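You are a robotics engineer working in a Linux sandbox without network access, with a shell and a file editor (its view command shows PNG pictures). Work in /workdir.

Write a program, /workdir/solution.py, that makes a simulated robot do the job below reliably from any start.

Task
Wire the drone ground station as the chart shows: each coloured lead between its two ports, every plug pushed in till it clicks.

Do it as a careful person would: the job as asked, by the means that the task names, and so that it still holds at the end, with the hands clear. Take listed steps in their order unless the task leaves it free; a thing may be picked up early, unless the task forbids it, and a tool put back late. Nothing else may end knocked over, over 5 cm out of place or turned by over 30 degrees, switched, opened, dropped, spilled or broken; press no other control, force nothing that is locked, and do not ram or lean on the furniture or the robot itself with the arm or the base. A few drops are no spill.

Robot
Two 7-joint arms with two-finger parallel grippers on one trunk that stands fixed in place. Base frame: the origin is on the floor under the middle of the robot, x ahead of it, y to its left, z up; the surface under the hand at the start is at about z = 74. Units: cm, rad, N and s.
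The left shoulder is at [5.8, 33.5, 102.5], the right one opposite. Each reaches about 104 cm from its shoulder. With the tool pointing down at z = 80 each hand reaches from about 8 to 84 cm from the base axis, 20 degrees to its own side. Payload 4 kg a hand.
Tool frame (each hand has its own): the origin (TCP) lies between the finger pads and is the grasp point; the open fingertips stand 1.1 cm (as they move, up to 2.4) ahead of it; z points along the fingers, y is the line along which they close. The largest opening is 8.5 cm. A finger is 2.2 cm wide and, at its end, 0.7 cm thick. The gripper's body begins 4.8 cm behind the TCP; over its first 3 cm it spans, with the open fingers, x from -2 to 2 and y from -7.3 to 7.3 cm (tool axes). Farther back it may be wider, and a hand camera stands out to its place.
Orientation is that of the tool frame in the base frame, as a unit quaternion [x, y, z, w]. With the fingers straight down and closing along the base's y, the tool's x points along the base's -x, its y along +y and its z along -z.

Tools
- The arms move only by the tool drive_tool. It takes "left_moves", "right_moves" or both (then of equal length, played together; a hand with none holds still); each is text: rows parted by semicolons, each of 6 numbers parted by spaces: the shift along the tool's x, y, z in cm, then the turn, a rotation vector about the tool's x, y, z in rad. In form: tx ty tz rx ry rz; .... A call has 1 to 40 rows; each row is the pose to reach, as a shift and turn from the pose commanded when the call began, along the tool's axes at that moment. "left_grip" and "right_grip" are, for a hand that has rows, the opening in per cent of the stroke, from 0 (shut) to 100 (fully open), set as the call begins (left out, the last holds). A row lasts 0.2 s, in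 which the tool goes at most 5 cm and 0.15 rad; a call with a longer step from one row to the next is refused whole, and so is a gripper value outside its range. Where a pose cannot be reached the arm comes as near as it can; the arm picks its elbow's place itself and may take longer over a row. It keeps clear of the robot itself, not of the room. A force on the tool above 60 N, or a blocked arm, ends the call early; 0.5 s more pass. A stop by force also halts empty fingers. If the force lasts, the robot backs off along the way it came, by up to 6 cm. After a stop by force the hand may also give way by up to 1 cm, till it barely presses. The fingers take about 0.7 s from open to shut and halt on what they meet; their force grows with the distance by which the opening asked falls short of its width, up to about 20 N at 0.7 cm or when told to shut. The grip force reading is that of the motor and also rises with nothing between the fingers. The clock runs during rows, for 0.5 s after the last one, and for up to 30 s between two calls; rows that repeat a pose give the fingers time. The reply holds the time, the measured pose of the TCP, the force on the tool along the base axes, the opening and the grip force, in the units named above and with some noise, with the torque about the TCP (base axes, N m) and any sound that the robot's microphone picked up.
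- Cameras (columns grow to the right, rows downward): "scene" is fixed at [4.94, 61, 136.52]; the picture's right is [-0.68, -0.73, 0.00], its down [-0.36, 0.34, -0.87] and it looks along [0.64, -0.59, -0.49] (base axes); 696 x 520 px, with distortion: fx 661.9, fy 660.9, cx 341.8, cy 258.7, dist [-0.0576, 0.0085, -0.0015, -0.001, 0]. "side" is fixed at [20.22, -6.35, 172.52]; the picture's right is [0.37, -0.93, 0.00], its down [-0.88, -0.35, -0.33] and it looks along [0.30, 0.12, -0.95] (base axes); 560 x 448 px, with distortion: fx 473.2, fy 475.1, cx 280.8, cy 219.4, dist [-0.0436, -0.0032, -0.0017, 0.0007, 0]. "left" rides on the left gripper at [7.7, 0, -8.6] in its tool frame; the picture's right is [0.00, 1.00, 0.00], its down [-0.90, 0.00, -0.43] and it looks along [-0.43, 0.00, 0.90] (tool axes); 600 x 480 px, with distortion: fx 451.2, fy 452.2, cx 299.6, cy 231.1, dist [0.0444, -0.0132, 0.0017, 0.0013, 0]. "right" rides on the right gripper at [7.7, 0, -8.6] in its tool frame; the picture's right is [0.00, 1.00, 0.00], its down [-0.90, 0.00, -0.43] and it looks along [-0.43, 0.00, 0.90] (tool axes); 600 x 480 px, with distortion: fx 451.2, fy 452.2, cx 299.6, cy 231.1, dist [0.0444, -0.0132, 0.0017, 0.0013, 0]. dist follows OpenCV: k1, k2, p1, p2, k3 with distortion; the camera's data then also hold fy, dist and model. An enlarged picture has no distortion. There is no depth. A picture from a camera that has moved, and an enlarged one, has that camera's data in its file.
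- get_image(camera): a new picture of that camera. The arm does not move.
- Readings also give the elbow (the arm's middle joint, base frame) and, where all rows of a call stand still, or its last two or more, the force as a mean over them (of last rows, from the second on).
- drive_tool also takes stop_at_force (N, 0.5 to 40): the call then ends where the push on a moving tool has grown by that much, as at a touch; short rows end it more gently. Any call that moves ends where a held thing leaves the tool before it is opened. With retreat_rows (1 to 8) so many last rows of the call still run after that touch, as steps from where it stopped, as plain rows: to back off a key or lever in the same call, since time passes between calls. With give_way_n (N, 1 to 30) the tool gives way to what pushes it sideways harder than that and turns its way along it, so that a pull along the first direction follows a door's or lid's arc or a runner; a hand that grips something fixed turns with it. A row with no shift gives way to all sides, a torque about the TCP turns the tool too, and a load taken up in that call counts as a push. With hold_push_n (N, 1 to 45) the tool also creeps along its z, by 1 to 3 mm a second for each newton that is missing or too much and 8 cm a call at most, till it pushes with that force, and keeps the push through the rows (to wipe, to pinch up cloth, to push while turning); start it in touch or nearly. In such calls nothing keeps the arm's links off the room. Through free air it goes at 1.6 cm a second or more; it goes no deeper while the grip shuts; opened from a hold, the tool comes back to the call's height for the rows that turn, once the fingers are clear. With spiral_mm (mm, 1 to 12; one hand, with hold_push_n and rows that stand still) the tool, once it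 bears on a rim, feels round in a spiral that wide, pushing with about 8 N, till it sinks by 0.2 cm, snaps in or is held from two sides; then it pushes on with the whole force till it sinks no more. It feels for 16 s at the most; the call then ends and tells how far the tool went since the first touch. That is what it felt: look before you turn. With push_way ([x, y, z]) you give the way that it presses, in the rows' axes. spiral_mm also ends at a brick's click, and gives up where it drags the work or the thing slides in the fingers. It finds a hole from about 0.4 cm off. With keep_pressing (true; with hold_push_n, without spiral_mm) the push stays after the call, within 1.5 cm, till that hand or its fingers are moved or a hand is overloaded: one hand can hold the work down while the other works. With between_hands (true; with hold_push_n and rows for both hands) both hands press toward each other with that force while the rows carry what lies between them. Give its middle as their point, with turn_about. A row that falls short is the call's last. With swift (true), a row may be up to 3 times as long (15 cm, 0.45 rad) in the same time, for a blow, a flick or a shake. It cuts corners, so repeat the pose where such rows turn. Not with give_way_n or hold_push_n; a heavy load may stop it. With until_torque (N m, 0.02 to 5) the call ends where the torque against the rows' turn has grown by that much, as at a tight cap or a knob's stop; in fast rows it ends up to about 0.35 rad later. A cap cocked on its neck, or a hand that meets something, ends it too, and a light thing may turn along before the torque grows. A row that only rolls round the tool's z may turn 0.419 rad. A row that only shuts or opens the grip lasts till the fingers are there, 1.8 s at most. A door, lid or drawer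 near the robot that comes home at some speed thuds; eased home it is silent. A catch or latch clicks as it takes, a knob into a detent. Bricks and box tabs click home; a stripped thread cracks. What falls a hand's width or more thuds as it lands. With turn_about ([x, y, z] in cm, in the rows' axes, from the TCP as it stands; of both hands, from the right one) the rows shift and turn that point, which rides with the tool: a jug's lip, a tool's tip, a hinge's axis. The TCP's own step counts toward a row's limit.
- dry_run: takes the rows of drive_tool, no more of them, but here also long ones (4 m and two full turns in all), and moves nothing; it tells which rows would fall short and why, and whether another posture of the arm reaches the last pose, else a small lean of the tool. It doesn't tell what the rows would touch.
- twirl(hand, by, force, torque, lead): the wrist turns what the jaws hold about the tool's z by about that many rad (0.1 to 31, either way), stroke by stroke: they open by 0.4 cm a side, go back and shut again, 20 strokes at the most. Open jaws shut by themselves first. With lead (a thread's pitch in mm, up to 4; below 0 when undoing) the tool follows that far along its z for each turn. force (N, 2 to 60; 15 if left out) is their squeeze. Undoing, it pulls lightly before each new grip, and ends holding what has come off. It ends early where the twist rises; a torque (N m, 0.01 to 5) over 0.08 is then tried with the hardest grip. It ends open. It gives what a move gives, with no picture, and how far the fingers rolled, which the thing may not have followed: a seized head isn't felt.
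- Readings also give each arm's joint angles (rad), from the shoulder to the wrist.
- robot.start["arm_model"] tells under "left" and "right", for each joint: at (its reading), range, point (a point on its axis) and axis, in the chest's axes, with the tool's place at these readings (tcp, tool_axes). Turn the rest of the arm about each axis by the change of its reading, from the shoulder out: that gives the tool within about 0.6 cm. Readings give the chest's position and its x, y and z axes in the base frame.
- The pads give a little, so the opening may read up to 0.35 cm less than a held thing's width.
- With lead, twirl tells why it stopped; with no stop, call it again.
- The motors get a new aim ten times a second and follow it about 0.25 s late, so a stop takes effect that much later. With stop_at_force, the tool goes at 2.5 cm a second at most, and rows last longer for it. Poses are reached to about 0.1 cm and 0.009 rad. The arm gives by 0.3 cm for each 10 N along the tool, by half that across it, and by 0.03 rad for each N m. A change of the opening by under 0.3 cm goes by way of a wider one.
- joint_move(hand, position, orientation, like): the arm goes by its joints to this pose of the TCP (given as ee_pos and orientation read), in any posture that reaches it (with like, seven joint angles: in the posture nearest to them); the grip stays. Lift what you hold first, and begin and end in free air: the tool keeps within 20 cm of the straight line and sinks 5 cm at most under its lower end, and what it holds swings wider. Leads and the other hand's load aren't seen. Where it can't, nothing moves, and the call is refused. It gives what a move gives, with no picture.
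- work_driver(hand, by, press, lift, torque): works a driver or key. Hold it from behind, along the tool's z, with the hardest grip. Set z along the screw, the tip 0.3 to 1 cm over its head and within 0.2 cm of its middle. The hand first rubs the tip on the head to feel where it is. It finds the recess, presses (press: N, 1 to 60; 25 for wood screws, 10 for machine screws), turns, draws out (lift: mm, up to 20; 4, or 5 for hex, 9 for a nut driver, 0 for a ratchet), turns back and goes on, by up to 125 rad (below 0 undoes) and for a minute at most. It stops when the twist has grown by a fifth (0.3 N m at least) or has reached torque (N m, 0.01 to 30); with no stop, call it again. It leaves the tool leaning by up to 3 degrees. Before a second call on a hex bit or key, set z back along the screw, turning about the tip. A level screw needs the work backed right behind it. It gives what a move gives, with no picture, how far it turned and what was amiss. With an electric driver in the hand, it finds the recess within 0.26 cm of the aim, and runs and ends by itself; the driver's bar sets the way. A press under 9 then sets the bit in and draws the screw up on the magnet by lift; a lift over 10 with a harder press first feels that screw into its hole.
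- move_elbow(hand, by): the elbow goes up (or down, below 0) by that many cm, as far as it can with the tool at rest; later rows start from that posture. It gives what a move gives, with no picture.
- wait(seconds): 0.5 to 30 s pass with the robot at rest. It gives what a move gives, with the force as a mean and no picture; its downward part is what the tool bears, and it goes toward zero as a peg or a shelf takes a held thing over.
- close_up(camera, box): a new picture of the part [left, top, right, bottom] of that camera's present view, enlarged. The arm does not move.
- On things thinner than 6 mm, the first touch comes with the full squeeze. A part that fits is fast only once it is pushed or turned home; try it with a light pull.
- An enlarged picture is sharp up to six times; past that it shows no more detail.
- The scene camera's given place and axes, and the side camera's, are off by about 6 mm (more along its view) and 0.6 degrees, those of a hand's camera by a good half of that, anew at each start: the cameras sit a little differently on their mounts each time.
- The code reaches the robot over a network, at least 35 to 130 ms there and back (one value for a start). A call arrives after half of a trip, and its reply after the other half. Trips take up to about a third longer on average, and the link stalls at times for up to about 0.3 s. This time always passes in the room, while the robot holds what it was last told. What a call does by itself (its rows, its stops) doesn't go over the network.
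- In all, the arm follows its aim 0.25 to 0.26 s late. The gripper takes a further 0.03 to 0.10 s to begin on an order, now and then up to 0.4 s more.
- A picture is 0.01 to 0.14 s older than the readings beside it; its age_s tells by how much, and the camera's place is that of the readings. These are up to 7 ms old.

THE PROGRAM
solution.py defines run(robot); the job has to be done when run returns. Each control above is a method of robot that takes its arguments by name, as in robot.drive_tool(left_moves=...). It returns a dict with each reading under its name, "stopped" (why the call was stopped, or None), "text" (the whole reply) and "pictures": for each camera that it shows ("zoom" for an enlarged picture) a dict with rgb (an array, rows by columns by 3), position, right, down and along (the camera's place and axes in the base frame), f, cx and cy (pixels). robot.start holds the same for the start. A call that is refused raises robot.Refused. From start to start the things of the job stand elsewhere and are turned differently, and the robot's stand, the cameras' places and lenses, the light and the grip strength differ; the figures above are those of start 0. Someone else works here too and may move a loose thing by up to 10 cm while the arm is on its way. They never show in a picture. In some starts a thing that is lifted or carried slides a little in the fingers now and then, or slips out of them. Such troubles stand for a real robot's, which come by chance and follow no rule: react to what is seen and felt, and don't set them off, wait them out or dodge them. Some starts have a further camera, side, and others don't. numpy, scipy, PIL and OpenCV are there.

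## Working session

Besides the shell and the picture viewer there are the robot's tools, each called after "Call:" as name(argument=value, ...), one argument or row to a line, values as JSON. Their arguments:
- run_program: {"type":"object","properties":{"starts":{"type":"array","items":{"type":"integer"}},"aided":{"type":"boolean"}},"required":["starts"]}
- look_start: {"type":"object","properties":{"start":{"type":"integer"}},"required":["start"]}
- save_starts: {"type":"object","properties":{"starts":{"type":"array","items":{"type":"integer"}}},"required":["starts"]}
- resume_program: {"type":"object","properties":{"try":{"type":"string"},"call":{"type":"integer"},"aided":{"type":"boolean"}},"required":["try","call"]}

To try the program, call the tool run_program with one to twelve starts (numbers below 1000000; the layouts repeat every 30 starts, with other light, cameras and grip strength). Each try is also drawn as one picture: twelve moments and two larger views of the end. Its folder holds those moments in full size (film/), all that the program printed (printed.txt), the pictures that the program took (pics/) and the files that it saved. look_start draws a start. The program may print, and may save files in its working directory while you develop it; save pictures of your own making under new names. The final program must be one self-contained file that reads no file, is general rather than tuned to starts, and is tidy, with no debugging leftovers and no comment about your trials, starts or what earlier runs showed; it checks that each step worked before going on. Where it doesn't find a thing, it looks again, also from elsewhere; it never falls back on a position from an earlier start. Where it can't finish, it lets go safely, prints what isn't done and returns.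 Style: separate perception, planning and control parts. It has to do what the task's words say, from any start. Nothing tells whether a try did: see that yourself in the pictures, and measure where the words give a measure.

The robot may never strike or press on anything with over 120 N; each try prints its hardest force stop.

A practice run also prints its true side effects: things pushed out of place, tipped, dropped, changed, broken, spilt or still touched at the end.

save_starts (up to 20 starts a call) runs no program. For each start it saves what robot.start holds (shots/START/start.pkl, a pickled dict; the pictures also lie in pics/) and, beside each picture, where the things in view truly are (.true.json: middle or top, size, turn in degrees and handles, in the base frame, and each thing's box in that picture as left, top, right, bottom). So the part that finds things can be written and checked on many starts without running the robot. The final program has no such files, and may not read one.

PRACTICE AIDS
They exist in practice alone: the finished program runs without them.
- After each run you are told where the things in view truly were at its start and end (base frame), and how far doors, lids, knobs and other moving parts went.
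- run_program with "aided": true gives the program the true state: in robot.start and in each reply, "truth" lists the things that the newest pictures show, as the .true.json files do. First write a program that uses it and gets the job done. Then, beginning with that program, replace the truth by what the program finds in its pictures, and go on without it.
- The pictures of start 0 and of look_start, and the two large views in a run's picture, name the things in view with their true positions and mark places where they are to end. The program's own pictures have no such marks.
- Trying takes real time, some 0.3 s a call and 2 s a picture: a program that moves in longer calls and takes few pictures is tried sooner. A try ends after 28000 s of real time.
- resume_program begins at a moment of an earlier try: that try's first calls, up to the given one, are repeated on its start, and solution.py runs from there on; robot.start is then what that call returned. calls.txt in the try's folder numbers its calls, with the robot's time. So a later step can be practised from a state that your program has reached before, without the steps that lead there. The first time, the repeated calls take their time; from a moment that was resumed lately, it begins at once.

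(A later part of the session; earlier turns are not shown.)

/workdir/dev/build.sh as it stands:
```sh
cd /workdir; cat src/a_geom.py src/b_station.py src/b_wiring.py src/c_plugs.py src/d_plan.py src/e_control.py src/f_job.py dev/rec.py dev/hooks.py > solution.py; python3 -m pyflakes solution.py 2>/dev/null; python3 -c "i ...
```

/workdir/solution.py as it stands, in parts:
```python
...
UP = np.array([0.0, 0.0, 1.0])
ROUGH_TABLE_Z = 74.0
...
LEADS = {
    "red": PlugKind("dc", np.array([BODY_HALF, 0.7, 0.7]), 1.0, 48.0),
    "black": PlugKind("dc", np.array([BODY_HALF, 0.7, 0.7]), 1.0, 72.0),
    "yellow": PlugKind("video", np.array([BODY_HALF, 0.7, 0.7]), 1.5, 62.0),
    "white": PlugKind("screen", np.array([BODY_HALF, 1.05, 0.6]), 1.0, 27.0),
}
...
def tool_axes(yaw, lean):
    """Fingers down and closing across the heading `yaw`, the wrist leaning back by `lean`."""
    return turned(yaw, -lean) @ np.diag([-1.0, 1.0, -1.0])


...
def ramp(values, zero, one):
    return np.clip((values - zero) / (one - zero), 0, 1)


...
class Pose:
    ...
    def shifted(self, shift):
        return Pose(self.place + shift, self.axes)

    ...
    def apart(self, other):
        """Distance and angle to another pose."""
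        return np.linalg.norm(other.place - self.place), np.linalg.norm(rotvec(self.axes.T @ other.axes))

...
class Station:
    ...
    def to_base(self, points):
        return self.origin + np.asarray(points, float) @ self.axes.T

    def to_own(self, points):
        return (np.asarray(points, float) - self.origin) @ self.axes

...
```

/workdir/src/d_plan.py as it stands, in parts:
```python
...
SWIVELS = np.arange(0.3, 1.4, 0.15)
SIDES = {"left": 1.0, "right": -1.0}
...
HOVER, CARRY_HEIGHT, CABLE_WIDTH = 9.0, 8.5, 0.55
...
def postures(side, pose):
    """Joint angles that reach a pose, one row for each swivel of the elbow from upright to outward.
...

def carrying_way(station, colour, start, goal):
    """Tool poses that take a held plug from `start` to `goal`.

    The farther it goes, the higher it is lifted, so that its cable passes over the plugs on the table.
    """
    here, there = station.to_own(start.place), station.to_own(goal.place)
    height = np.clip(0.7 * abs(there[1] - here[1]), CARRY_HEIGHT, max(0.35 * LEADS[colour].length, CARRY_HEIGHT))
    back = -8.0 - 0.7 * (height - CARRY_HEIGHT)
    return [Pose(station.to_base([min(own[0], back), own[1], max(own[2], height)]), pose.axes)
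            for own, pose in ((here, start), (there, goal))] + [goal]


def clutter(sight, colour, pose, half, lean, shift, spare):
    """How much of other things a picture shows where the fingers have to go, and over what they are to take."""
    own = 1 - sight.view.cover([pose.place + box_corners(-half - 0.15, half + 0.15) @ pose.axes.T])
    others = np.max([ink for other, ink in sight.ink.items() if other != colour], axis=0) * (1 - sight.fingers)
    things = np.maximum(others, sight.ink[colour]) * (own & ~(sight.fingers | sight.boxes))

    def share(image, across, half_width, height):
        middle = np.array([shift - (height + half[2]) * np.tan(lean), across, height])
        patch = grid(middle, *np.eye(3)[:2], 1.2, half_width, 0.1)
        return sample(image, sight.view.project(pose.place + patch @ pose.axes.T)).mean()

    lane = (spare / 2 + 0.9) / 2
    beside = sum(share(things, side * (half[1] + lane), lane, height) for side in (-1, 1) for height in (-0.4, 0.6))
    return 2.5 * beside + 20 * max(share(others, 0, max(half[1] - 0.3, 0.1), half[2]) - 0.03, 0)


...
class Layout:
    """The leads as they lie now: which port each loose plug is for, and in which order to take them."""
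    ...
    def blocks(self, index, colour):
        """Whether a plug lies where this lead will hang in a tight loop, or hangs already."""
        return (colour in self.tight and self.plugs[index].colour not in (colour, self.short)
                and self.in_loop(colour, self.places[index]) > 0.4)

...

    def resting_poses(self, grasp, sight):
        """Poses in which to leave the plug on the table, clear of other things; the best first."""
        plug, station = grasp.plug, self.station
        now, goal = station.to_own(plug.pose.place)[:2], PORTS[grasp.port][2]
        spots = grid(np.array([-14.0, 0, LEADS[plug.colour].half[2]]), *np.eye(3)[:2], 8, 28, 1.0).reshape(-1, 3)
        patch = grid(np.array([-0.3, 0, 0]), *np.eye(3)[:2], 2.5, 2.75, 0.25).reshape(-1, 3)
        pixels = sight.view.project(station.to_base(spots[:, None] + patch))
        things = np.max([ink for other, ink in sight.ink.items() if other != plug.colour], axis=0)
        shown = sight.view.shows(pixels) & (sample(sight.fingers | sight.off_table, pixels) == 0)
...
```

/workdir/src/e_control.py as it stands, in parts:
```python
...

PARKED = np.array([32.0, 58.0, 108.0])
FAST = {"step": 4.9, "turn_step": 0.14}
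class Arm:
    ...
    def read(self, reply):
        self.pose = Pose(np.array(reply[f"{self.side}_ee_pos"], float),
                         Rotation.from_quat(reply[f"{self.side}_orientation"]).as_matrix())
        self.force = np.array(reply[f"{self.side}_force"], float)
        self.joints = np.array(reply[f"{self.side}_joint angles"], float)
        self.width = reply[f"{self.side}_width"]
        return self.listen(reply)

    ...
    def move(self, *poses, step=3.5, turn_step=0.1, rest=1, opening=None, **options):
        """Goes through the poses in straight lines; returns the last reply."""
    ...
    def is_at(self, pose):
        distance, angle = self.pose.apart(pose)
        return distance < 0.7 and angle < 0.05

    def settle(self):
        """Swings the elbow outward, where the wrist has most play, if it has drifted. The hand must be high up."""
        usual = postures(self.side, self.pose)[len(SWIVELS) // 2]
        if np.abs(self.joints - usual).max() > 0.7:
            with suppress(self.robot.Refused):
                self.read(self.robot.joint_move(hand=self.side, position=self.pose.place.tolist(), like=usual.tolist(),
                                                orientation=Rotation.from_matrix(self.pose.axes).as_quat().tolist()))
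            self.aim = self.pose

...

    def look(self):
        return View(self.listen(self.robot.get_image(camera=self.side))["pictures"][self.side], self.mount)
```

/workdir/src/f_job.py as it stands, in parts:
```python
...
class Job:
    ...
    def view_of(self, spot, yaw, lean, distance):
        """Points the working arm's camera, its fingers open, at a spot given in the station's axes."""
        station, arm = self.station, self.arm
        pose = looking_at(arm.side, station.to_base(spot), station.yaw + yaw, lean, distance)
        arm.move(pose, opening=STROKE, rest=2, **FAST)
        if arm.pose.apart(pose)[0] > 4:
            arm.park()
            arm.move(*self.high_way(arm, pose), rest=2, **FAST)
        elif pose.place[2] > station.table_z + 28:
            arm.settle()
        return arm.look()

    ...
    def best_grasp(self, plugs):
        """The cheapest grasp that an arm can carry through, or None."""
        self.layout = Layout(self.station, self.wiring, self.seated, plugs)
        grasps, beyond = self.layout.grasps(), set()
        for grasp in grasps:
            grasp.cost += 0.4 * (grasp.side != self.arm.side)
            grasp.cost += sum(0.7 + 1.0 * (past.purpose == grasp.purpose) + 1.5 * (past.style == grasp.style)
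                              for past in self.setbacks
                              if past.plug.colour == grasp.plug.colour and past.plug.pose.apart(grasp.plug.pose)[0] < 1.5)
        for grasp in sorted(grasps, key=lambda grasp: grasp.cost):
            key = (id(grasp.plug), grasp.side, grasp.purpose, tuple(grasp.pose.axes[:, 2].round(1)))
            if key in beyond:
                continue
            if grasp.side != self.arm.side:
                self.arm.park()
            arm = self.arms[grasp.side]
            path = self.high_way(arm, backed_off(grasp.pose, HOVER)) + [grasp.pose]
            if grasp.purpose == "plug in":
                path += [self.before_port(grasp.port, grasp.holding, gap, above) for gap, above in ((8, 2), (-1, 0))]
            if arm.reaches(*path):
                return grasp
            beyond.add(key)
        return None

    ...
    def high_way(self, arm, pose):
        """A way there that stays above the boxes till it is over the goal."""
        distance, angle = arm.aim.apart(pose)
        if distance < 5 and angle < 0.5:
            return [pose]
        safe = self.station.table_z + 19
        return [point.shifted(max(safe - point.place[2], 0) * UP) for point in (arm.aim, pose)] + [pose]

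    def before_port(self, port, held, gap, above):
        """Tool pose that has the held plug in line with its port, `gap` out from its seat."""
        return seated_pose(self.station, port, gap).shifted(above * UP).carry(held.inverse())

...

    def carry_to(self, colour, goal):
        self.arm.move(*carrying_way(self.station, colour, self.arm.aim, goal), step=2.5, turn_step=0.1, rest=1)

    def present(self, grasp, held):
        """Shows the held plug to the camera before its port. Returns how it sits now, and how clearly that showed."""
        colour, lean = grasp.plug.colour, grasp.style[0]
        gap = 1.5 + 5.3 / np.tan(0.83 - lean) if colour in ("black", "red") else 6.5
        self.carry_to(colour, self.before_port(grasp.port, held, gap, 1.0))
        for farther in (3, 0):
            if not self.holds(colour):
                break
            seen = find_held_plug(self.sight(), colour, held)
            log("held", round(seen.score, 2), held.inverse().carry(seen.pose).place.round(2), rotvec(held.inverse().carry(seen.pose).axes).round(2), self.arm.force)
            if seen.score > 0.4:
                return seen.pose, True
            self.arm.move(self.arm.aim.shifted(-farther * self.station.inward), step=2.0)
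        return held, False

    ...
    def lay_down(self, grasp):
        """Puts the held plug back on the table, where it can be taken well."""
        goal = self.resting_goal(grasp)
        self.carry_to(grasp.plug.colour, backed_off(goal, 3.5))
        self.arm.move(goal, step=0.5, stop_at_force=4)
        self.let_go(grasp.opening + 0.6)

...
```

```bash
cd /workdir; cat dev/rec.py dev/hooks.py; echo ------; cat dev/lib.py dev/seq.py dev/sl.sh dev/tr.sh dev/surv.py dev/ord.py dev/t9.py; ls runs; python3 dev/seq.py 012; python3 dev/seq.py 013
```

```text
import pickle as _pk, time as _t, os as _os
class Rec:
    """dev only: logs calls, keeps replies with pictures"""
    def __init__(s,robot):
        s._r=robot; s.start=robot.start; s.Refused=robot.Refused; s.n=0; s.t0=_t.time(); s.log=[]; s.f=open('trace.txt','w'); s.tag=''; s.last=robot.start
    def __getattr__(s,name):
        fn=getattr(s._r,name)
        def call(**kw):
            s.n+=1
            try: r=fn(**kw)
            except s.Refused as e:
                print(s.n,name,'REFUSED',e,file=s.f,flush=True); raise
            side='left' if any(k.startswith('left') for k in kw) or kw.get('camera')=='left' or kw.get('hand')=='left' else 'right'
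            extra=[l[:170] for l in r['text'].split('\n') if not l.startswith(('left_','right_','chest','clock','left joints','right joints','taken'))]
            opt={k:(np.round(v,2).tolist() if not isinstance(v,str) else v) for k,v in kw.items() if not k.endswith('_moves')}
            if side+'_ee_pos' in r:
                print(s.n,f"[{_t.time()-s.t0:.0f}]",r['clock'],name[:5],side[0],opt,r[side+'_ee_pos'],'F',r[side+'_force'],'w',r[side+'_width'],'j',np.round(r[side+'_joint angles'],1).tolist(),extra,file=s.f,flush=True)
                s.last=r
            else: print(s.n,name,side[0],extra,file=s.f,flush=True)
            if r.get('pictures'):
                q={k:v for k,v in r.items() if k not in('pictures','text')}
                q['pictures']={c:{**{k:v for k,v in p.items() if k!='rgb'},'png':cv2.imencode('.png',p['rgb'][...,::-1])[1].tobytes()} for c,p in r['pictures'].items()}
                import inspect
                q['n']=s.n; q['by']=[f.function for f in inspect.stack()[1:5]]
                with open('log.pkl','ab') as f: _pk.dump(q,f)
            return r
        return call


DBG=[]; _R=[]
def dev_robot(robot):
    _R.append(Rec(robot)); return _R[0]
def log(*a):
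    r=_R[0]
    with open('log.txt','a') as f: print(f"#{r.n} t={r.last.get('clock',0):.0f}",*a,file=f)
def dump(job):
    st=job.station
    _pk.dump((st.origin,st.yaw,st.ports,{s:a.mount for s,a in job.arms.items()}),open('calib.pkl','wb'))
def describe_plug(job,p):
    o=job.station.to_own(p.pose.place)
    return f"{p.colour[0]} {o[0]:.1f},{o[1]:.1f},{np.degrees(p.heading):.0f} s{p.score:.2f}"+(f" z{o[2]:.1f}" if o[2]>0.8 else "")
def describe(job,g):
    return f"{describe_plug(job,g.plug)} ->{g.port} {g.side} {g.style} {g.purpose.replace('plug in','').upper()} cost {g.cost:.2f} cl {[round(float(clutter(s,g.plug.colour,g.plug.pose,LEADS[g.plug.colour].half,*((g.style) if g.purpose!='draw out' else (0.2,-0.15)),1.2)),1) for s in g.plug.sights]}"
------
import sys,time,pickle,json,os,glob,re
sys.path.insert(0,'/workdir/dev')
from logs import read_log
from mont import montage
for _f in sorted(glob.glob('/workdir/src/[a-e]*.py')): exec(compile(open(_f).read(),_f,'exec'))
def load_run(run):
    """list of records with .sight etc."""
    run=sorted(glob.glob(f"/workdir/runs/{run}*"))[0]
    o,y,p,m=pickle.load(open(run+'/calib.pkl','rb')); st=Station(o,y,p)
    W={}; w={'l':8.5,'r':8.5}
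    for l in open(run+'/trace.txt'):
        g=re.match(r'(\d+) \[\d+\] \S+ \w+ (\w) .* w (\S+) j',l)
        if g: w[g[2]]=float(g[3])
        W[int(l.split()[0])]=dict(w)
    L=read_log(run)
    for q in L:
        side=q['cam'] if q['cam']!='zoom' else min(('left','right'),key=lambda s:np.linalg.norm([x for x in L if x['cam']==s and x['n']<q['n']][-1]['pic']['position']-q['pic']['position']))
        q['side']=side
        if side in m: q['view']=View(q['pic'],m[side]); q['w']=W[q['n']][side[0]]
    return st,{q['n']:q for q in L}
def truth_plugs(q):
    out=[]
    for t in q.get('truth',[]):
        if t['name'].endswith(' plug'):
            c=t['name'].split()[0]; A=turned(np.radians(t['yaw']+90),np.radians(90-t['tilt']))
            out.append((c,Pose(np.array(t['centre'])-A[:,0]*(0.25 if c=='yellow' else 0),A)))
    return out
def inkpic(s):
    im=np.full(s.view.rgb.shape,(150,110,70),np.float32)
    for k,c in (('black',(0,0,0)),('white',(255,255,255)),('red',(0,0,255)),('yellow',(0,255,255))):
        m=s.ink[k][...,None]; im=im*(1-m)+m*np.array(c)
    im=im.astype(np.uint8)
    for m,c in ((s.fingers,(0,255,0)),(s.boxes,(255,0,255))): cv2.drawContours(im,cv2.findContours(m,cv2.RETR_LIST,cv2.CHAIN_APPROX_NONE)[0],-1,c,1)
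    return im
# one line per run: the picks
import sys,re,glob
NM=['rL','yL','rR','bL','yR','wL','wR','bR']
for run in sorted(glob.glob(f'runs/{sys.argv[1]}*'),key=lambda r:int(r.split('start')[1])):
    out=[]; hov=0
    for l in open(run+'/log.txt'):
        w=l.split()
        if w[2]=='hover': hov+=1
        if w[2]=='take':
            n=NM[int(re.search(r'->(\d)',l)[1])]; c=float(re.search(r'cost (\S+)',l)[1])
            out.append((f'({n})' if 'ASIDE' in l else f'<{n}>' if 'DRAW' in l else n)+(f'{c:.0f}' if c>2.5 else '')); pur='ASIDE' in l or 'DRAW' in l
        elif w[2]=='lay' and not pur: out[-1]+='!lay'
        elif w[2]=='pick': out[-1]+='!pick'
        elif w[2]=='lost': out[-1]+='!lost'
        elif w[2]=='push' and w[3]=='again': out.append('again'+w[4])
        elif w[2]=='push' and w[4]=='False': out[-1]+='!push'
        elif w[2]=='check': out.append('|')
    print(run.split('start')[1],f'h{hov}',' '.join(out))
# short log
for r in "$@"; do echo "== $r"; grep -v "survey\|calibration\|picked\|hover\|push 22 True" runs/$r/log.txt | awk '!($3=="held" && $4>0.6)' | sed 's/ t=[0-9]*//; s/(\([-0-9.]*\), \([-0-9.]*\))/\1,\2/' | cut -c1-130; done
sed -n "$2p" runs/$1/trace.txt | grep -v get_image | sed "s/\[[0-9]*\] //; s/F \[[^]]*\] w [0-9.]* //; s/hand out of reach, approached as far as the arm can//; s/(1 is at the shoulder)//; s/{'hand'.*'like': \(\[[^]]*\]\).*} /like\1 /; s/{'[a-z]*_grip': [0-9.]*} //" | cut -c1-${3:-210}
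# montage of the first survey view of each round: surv.py cols scale run[:from-to] ...
exec(open('dev/lib.py').read())
ims=[];lab=[]
for a in sys.argv[3:]:
    run,_,rng=a.partition(':'); st,L=load_run(run); lo,hi=map(int,rng.split('-')) if rng else (0,9999); last=None; prev=-9
    for n,q in L.items():
        if 'survey' in q['by'] and 'view' in q:
            first=n-prev>2; prev=n
            if not first or not lo<=n<=hi: continue
            im=sample(q['view'].rgb[...,::-1].copy(),q['view'].project(grid(st.to_base([-13,0,0.7]),-st.left,-st.inward,32,17,0.125)))
            if last is not None and np.mean(np.abs(im.astype(int)-last).max(axis=2)>60)<0.004: continue
            last=im.astype(int); ims.append(im); lab.append(f'{run[-2:]}:{n}')
montage(ims,int(sys.argv[1]),'dev/m.png',float(sys.argv[2]),lab); print(len(ims))
exec(open('dev/lib.py').read())
W=['red','yellow','red','black','yellow','white','white','black']; NM=['rL','yL','rR','bL','yR','wL','wR','bR']
for k in range(30):
    T={}; bat=[]
    for f in glob.glob(f'shots/{k}/pics/*.true.json'):
        J=json.load(open(f)); J=J if isinstance(J,list) else J.get('things',J)
        for t in J:
            c=t.get('centre',t.get('middle',[0]*3))
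            if t['name'].endswith('plug'): T[(t['name'],tuple(np.round(c,1)))]=t
            if t['name']=='battery cell': bat.append(c)
    if len(T)<8 or not bat: print(k,'incomplete',len(T)); continue
    bat=np.array(bat); st=Station(np.array([bat[:,0].min()+14.1,bat[:,1].max()+37.5,74]),0.0)
    pl=[Plug(n.split()[0],Pose(np.array(c),np.eye(3)),1) for n,c in T]; seated={}; out=[]
    while pl and len(out)<14:
        L=Layout(st,W,seated,pl); oc=L.order_costs()
        c,i,pu=min((c,j,pu) for j in range(len(pl)) for pu,c in L.purposes(j,oc).items())
        if pu!='plug in':
            out.append('('+NM[L.ports[i]]+')'); pl[i].pose=Pose(st.to_base([-19,(L.places[i][1]+L.goals[i])/2,0.7] if L.blocks(i,'white') else [-9,28,0.7]),np.eye(3)); continue
        if L.ports[i]==6:
            for j in L.partners(i): pl[j].pose=Pose(st.to_base([-11.4,-3.3,0.6]),np.eye(3))
        out.append(NM[L.ports[i]]); seated={**seated,L.ports[i]:pl[i].colour}; pl=pl[:i]+pl[i+1:]
    print(k,st.origin[:2].round(),' '.join(out))
# offline planning on logged survey pictures: t9.py run:n,n
exec(open('dev/lib.py').read())
DBG=[]
W=['red','yellow','red','black','yellow','white','white','black']
for a in sys.argv[1:]:
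    run,ns=a.split(':'); st,L=load_run(run)
    for n in map(int,ns.split(',')):
        q=L[n]; s=Sight(q['view'],st,q['w']); T=truth_plugs(q)
        seated={k:c for c,p in T for k in range(8) if np.linalg.norm(seated_pose(st,k).place-p.place)<0.6}
        pl=[p for c in LEADS for p in find_loose_plugs(s,c,seated)[:2-list(seated.values()).count(c)]]
        t=time.time(); lay=Layout(st,W,seated,pl); G=sorted(lay.grasps(),key=lambda g:g.cost); print(run,n,'t',round(time.time()-t,1),len(G))
        seen=set()
        for g in G:
            k=(id(g.plug),g.purpose)
            if k in seen: continue
            seen.add(k)
            if len(seen)>4: break
            print('   ',g.plug.colour,st.to_own(g.plug.pose.place)[:2].round(1),g.port,g.side,g.purpose,g.style,round(g.cost,2),'rest',st.to_own(lay.resting_poses(g,s)[0].place)[:2].round() if g.purpose!='plug in' else '')
003_start0
004_start0
005_start0
005_start10
005_start3
006_start3
007_start0
008_start0
009_start0
010_start0
010_start10
010_start3
011_start1
011_start10
011_start11
011_start12
011_start2
011_start3
011_start4
011_start5
011_start6
011_start7
011_start8
011_start9
012_start0
012_start10
012_start11
012_start3
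012_start4
012_start5
012_start6
012_start7
012_start8
012_start9
013_start10
013_start13
013_start14
013_start15
013_start16
013_start17
013_start18
013_start19
013_start4
013_start5
013_start6
013_start8
0 h9 rR (yR) wR wL bL yL yR bR rL6 |
3 h15 (yR) wR yL bL rL (wL)4 yR4 bR rR5!lay rR <wL>4 wL |
4 h13 rR (yR) wR!push!push!lay wL yR <yL>4 yL bL3 rL3 (wR)3 bR3 wR |
5 h11 bR rR (yR) wR wL yR bL <rL>4 rL <yL>4 yL!push | |
6 h12 bR rR (yR) wR wL yR bL rL3 <yL>4 yL5!lay yL |
7 h10 rR wR wL yR bR bL rL6 <yL>4 <yL>5 yL |
8 h0 
9 h9 rR (yR) wR wL yR yL3 bL rL bR |
10 h10 bR rR (yR) wR wL bL yL yR <rL>5 <rL>4 |
11 h9 rR yL bR wR bL rL yR wL |
4 h12 yL (bL) rR bR (yR) wR wL yR!lay yR!lay yR bL rL |
5 h15 (yL) (bL) rR (yR) wR wL yL yR bR bL!lost bL3 <rL>4 <rL>5 <rL>4 rL |
6 h14 yL bR (yR)3 (rR) wR wL (bL) bL3 yR4 <rL>5 rR <rL>4 <rL>6 rL |
8 h10 yL (bL) rR (yR) wR wL rL yR bR bL |
10 h14 (bL) yL (yR) rL bR bL3 (yR)4 <rR>4 wR wL rR6 yR3 |
13 h13 (bL) rR wR wL rL bR bL yR5 <yL>6 <yL>4 | <yL>4 wL yL4 |
14 h11 yL (bL) rR (yR) wR wL yR rL | bR <bL>5 bL |
15 h12 yL (bL) rR wR wL rL yR bL (bR)3 <bR>4 bR |
16 h17 (yR) (rR) wR (yR) wL bR yL (rL)3 <bL>4 (bL) rL rR <yR>4 yR bL |
17 h14 yL (rR) (yR) wR bR (bL)3 rL rR!lay (yR) wL rR yR bL!push |
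18 h13 yL (bL) rR (yR) wR wL yR bR bL rL3!pick <rL>4 <rL>4 rL |
19 h24 (yL) bR (rL)3 <rR>4 (yR) wR wL yR (rR)3 (rR)3 (rR)3 (rR)3 bL3!push (rL)4 rL yL rR4!push |
```

```bash
cd /workdir; ls runs/013_start8 runs/013_start8/film; python3 dev/surv.py 5 0.58 013_start8 013_start14 012_start9
```

```text
runs/013_start8:
calib.pkl
calls.txt
film
film.png
log.pkl
log.txt
pics
printed.txt
solution.py
trace.txt

runs/013_start8/film:
00_0s.png
01_50s.png
02_79s.png
03_96s.png
04_120s.png
05_154s.png
06_194s.png
07_250s.png
08_293s.png
09_343s.png
10_424s.png
11_478s.png
33
```

View /workdir/start0/pics/000_side.png

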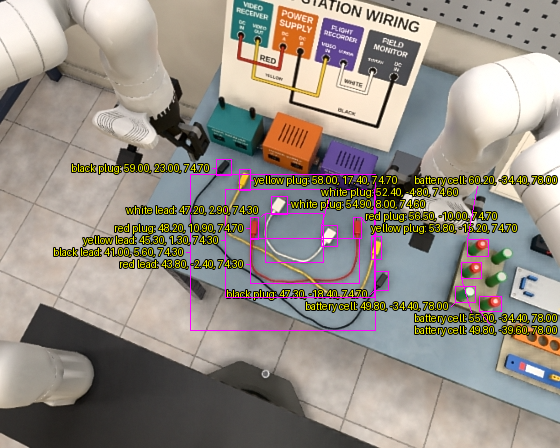

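View /workdir/dev/m.png

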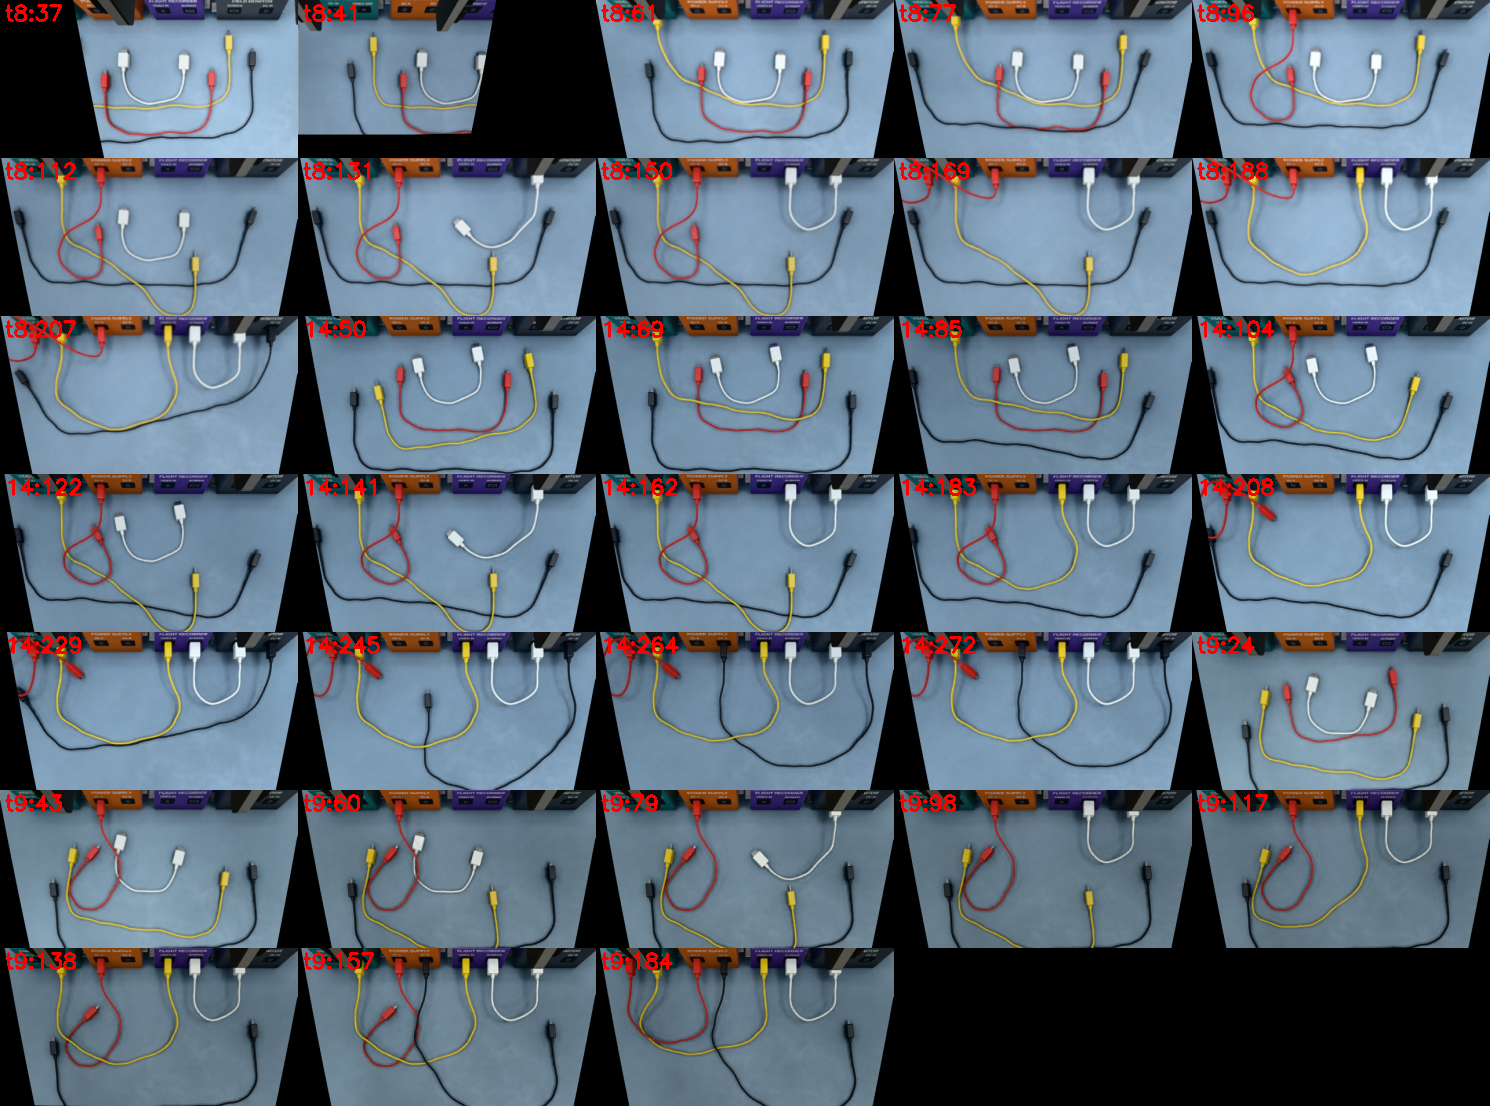

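```bash
cd /workdir; cp -r src dev/src_013; python3 - <<'E'
import re
p='src/e_control.py'; s=open(p).read()
s=s.replace('PARKED = np.array([32.0, 58.0, 108.0])','PARKED, PARKED_YAW = np.array([40.0, 54.0, 106.0]), 0.9')
a=s.index('    def settle(self):'); b=s.index('    def look(self):')
s=s[:a]+'''    def is_wound_up(self):
        """Whether the elbow has swung inward or the wrist the long way round, where the arm has little play."""
        return self.joints[1] < 0 or self.joints[2] > 0.2 or self.joints[6] < -1.0

    def park(self):
        """Takes the hand up and out to its own side, out of the other arm's way, and unwinds the arm there."""
        parked = Pose(PARKED * [1, self.sign, 1], tool_axes(self.sign * PARKED_YAW, 0))
        if not self.is_at(parked):
            self.move(self.aim.shifted(max(PARKED[2] - 2 - self.aim.place[2], 0) * UP), parked, **FAST)
        if (self.is_wound_up() or not self.is_at(parked)) and self.pose.place[2] > ROUGH_TABLE_Z + 18:
            with suppress(self.robot.Refused):
                self.read(self.robot.joint_move(hand=self.side, position=parked.place.tolist(),
                                                orientation=Rotation.from_matrix(parked.axes).as_quat().tolist(),
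                                                like=postures(self.side, parked)[len(SWIVELS) // 2].tolist()))
            self.aim = self.pose

'''+s[b:]
open(p,'w').write(s)

p='src/f_job.py'; s=open(p).read()
s=s.replace('''        if arm.pose.apart(pose)[0] > 4:
            arm.park()
            arm.move(*self.high_way(arm, pose), rest=2, **FAST)
        elif pose.place[2] > station.table_z + 28:
            arm.settle()
''','''        if arm.pose.apart(pose)[0] > 4 or arm.is_wound_up():
            arm.park()
            arm.move(*self.high_way(arm, pose), rest=2, **FAST)
''')
s=s.replace('''    def carry_to(self, colour, goal):
        self.arm.move(*carrying_way(self.station, colour, self.arm.aim, goal), step=2.5, turn_step=0.1, rest=1)
''','''    def carry_to(self, plug, goal):
        self.arm.move(*self.layout.carrying_way(plug, self.arm.aim, goal), step=2.5, turn_step=0.1, rest=1)
''')
s=s.replace("self.carry_to(colour, self.before_port(","self.carry_to(grasp.plug, self.before_port(")
s=s.replace("self.carry_to(grasp.plug.colour, backed_off","self.carry_to(grasp.plug, backed_off")
s=s.replace('''                              if past.plug.colour == grasp.plug.colour and past.plug.pose.apart(grasp.plug.pose)[0] < 1.5)
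''','''                              if past.plug.colour == grasp.plug.colour and past.plug.pose.apart(grasp.plug.pose)[0] < 1.5)
            grasp.cost += sum(1.0 for past in self.setbacks
                              if past.port == grasp.port and past.purpose == grasp.purpose != "plug in")
''')
open(p,'w').write(s)

p='src/d_plan.py'; s=open(p).read()
a=s.index('def carrying_way('); b=s.index('def clutter(')
s=s[:a]+s[b:]
s=s.replace('''    def resting_poses(self, grasp, sight):''','''    def carrying_way(self, plug, start, goal):
        """Tool poses that take a held plug from `start` to `goal`.

        The farther it goes, the higher it is lifted, so that its cable passes over the plugs on the table.
        It comes down well before it reaches its lead's other end, lest the loop between them tip over into a twist.
        """
        here, there = self.station.to_own(start.place), self.station.to_own(goal.place)
        way, span = np.sign(there[1] - here[1]), abs(there[1] - here[1])
        height = np.clip(0.7 * span, CARRY_HEIGHT, max(0.35 * LEADS[plug.colour].length, CARRY_HEIGHT))
        back = -8.0 - 0.7 * (height - CARRY_HEIGHT)
        ahead = [way * (place[1] - here[1]) for other, place in zip(self.plugs, self.places)
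                 if other.colour == plug.colour and other is not plug]
        early = max((np.clip(span + 9 - distance, 0, span) for distance in ahead if distance > 0), default=0.0)
        places = [[min(here[0], back), here[1], max(here[2], height)],
                  [min(there[0], back), there[1] - way * early, max(there[2], height)]]
        if early > 2:
            places.append([min(there[0], -8.0), there[1] - 0.6 * way * early, there[2] + 1.0])
        return [Pose(self.station.to_base(place), goal.axes if k else start.axes) for k, place in enumerate(places)] + [goal]

    def resting_poses(self, grasp, sight):''')
open(p,'w').write(s)
E
cat >> dev/hooks.py <<'E'

NM=['rL','yL','rR','bL','yR','wL','wR','bR']
PREFS={'A':'yL (bL) rR (yR) wR wL rL yR bR bL','B':'rR (yR) wR wL yR yL bL rL bR','C':'yL rR (yR) wR wL yR bL rL bR'}
VARIANT='B'
_old_purposes=Layout.purposes
def _forced(self,index,order):
    todo=[]
    for it in PREFS[VARIANT].split():
        port=NM.index(it.strip('()'))
        if port not in self.ports: continue
        j=self.ports.index(port)
        if it[0]=='(':
            if any(self.blocks(j,c) and any(p.colour==c for p in self.plugs) for c in self.tight): todo.append((j,'set aside'))
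        else: todo.append((j,'plug in'))
    first=min(k for k,(j,pu) in enumerate(todo) if j==index)
    rank=lambda k:min(k,1)*2.0+0.3*k
    costs={'plug in':rank(todo.index((index,'plug in')))+(3 if (index,'set aside') in todo else 0),'set aside':rank(first)+(0 if (index,'set aside') in todo else 3),'draw out':rank(first)+3.5}
    return {p:c+3*ramp(self.plugs[index].score,0.8,0.45) for p,c in costs.items()}
if VARIANT: Layout.purposes=_forced
E
sh dev/build.sh; python3 - <<'E'
import sys; sys.path.insert(0,'/workdir')
from solution import *
for side,s in SIDES.items():
    print(postures(side,Pose(PARKED*[1,s,1],tool_axes(s*PARKED_YAW,0))).round(2)[[0,4,-1]])
E
python3 dev/t9.py 013_start8:61 2>&1 | tail -5; cat runs/013_start8/calls.txt | head -5
```

```text
[[-1.18  0.3  -0.86  1.56  0.23  1.39  2.54]
 [-1.45  0.63 -1.59  1.56  0.63  1.59  2.11]
 [-1.38  0.9  -1.91  1.56  0.87  1.84  1.84]]
[[-1.18  0.3  -0.86  1.56  0.23  1.39  2.54]
 [-1.45  0.63 -1.59  1.56  0.63  1.59  2.11]
 [-1.38  0.9  -1.91  1.56  0.87  1.84  1.84]]
013_start8 61 t 3.7 1171
    black [-11.2  20.5] 3 left set aside (0.0, -0.15) 1.5 rest [-9. 28.]
    yellow [ -5.2 -17.3] 4 left set aside (0.2, -0.15) 1.58 rest [-21. -16.]
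    red [-13.  -13.6] 2 left set aside (0.2, -0.15) 1.67 rest [-21.  -2.]
    black [ -8.7 -22.3] 7 left plug in (0.45, -0.15) 2.01 rest 
1 2.2 s drive_tool
2 20.1 s joint_move
3 24.9 s drive_tool
4 42.9 s joint_move
5 47.4 s drive_tool
```

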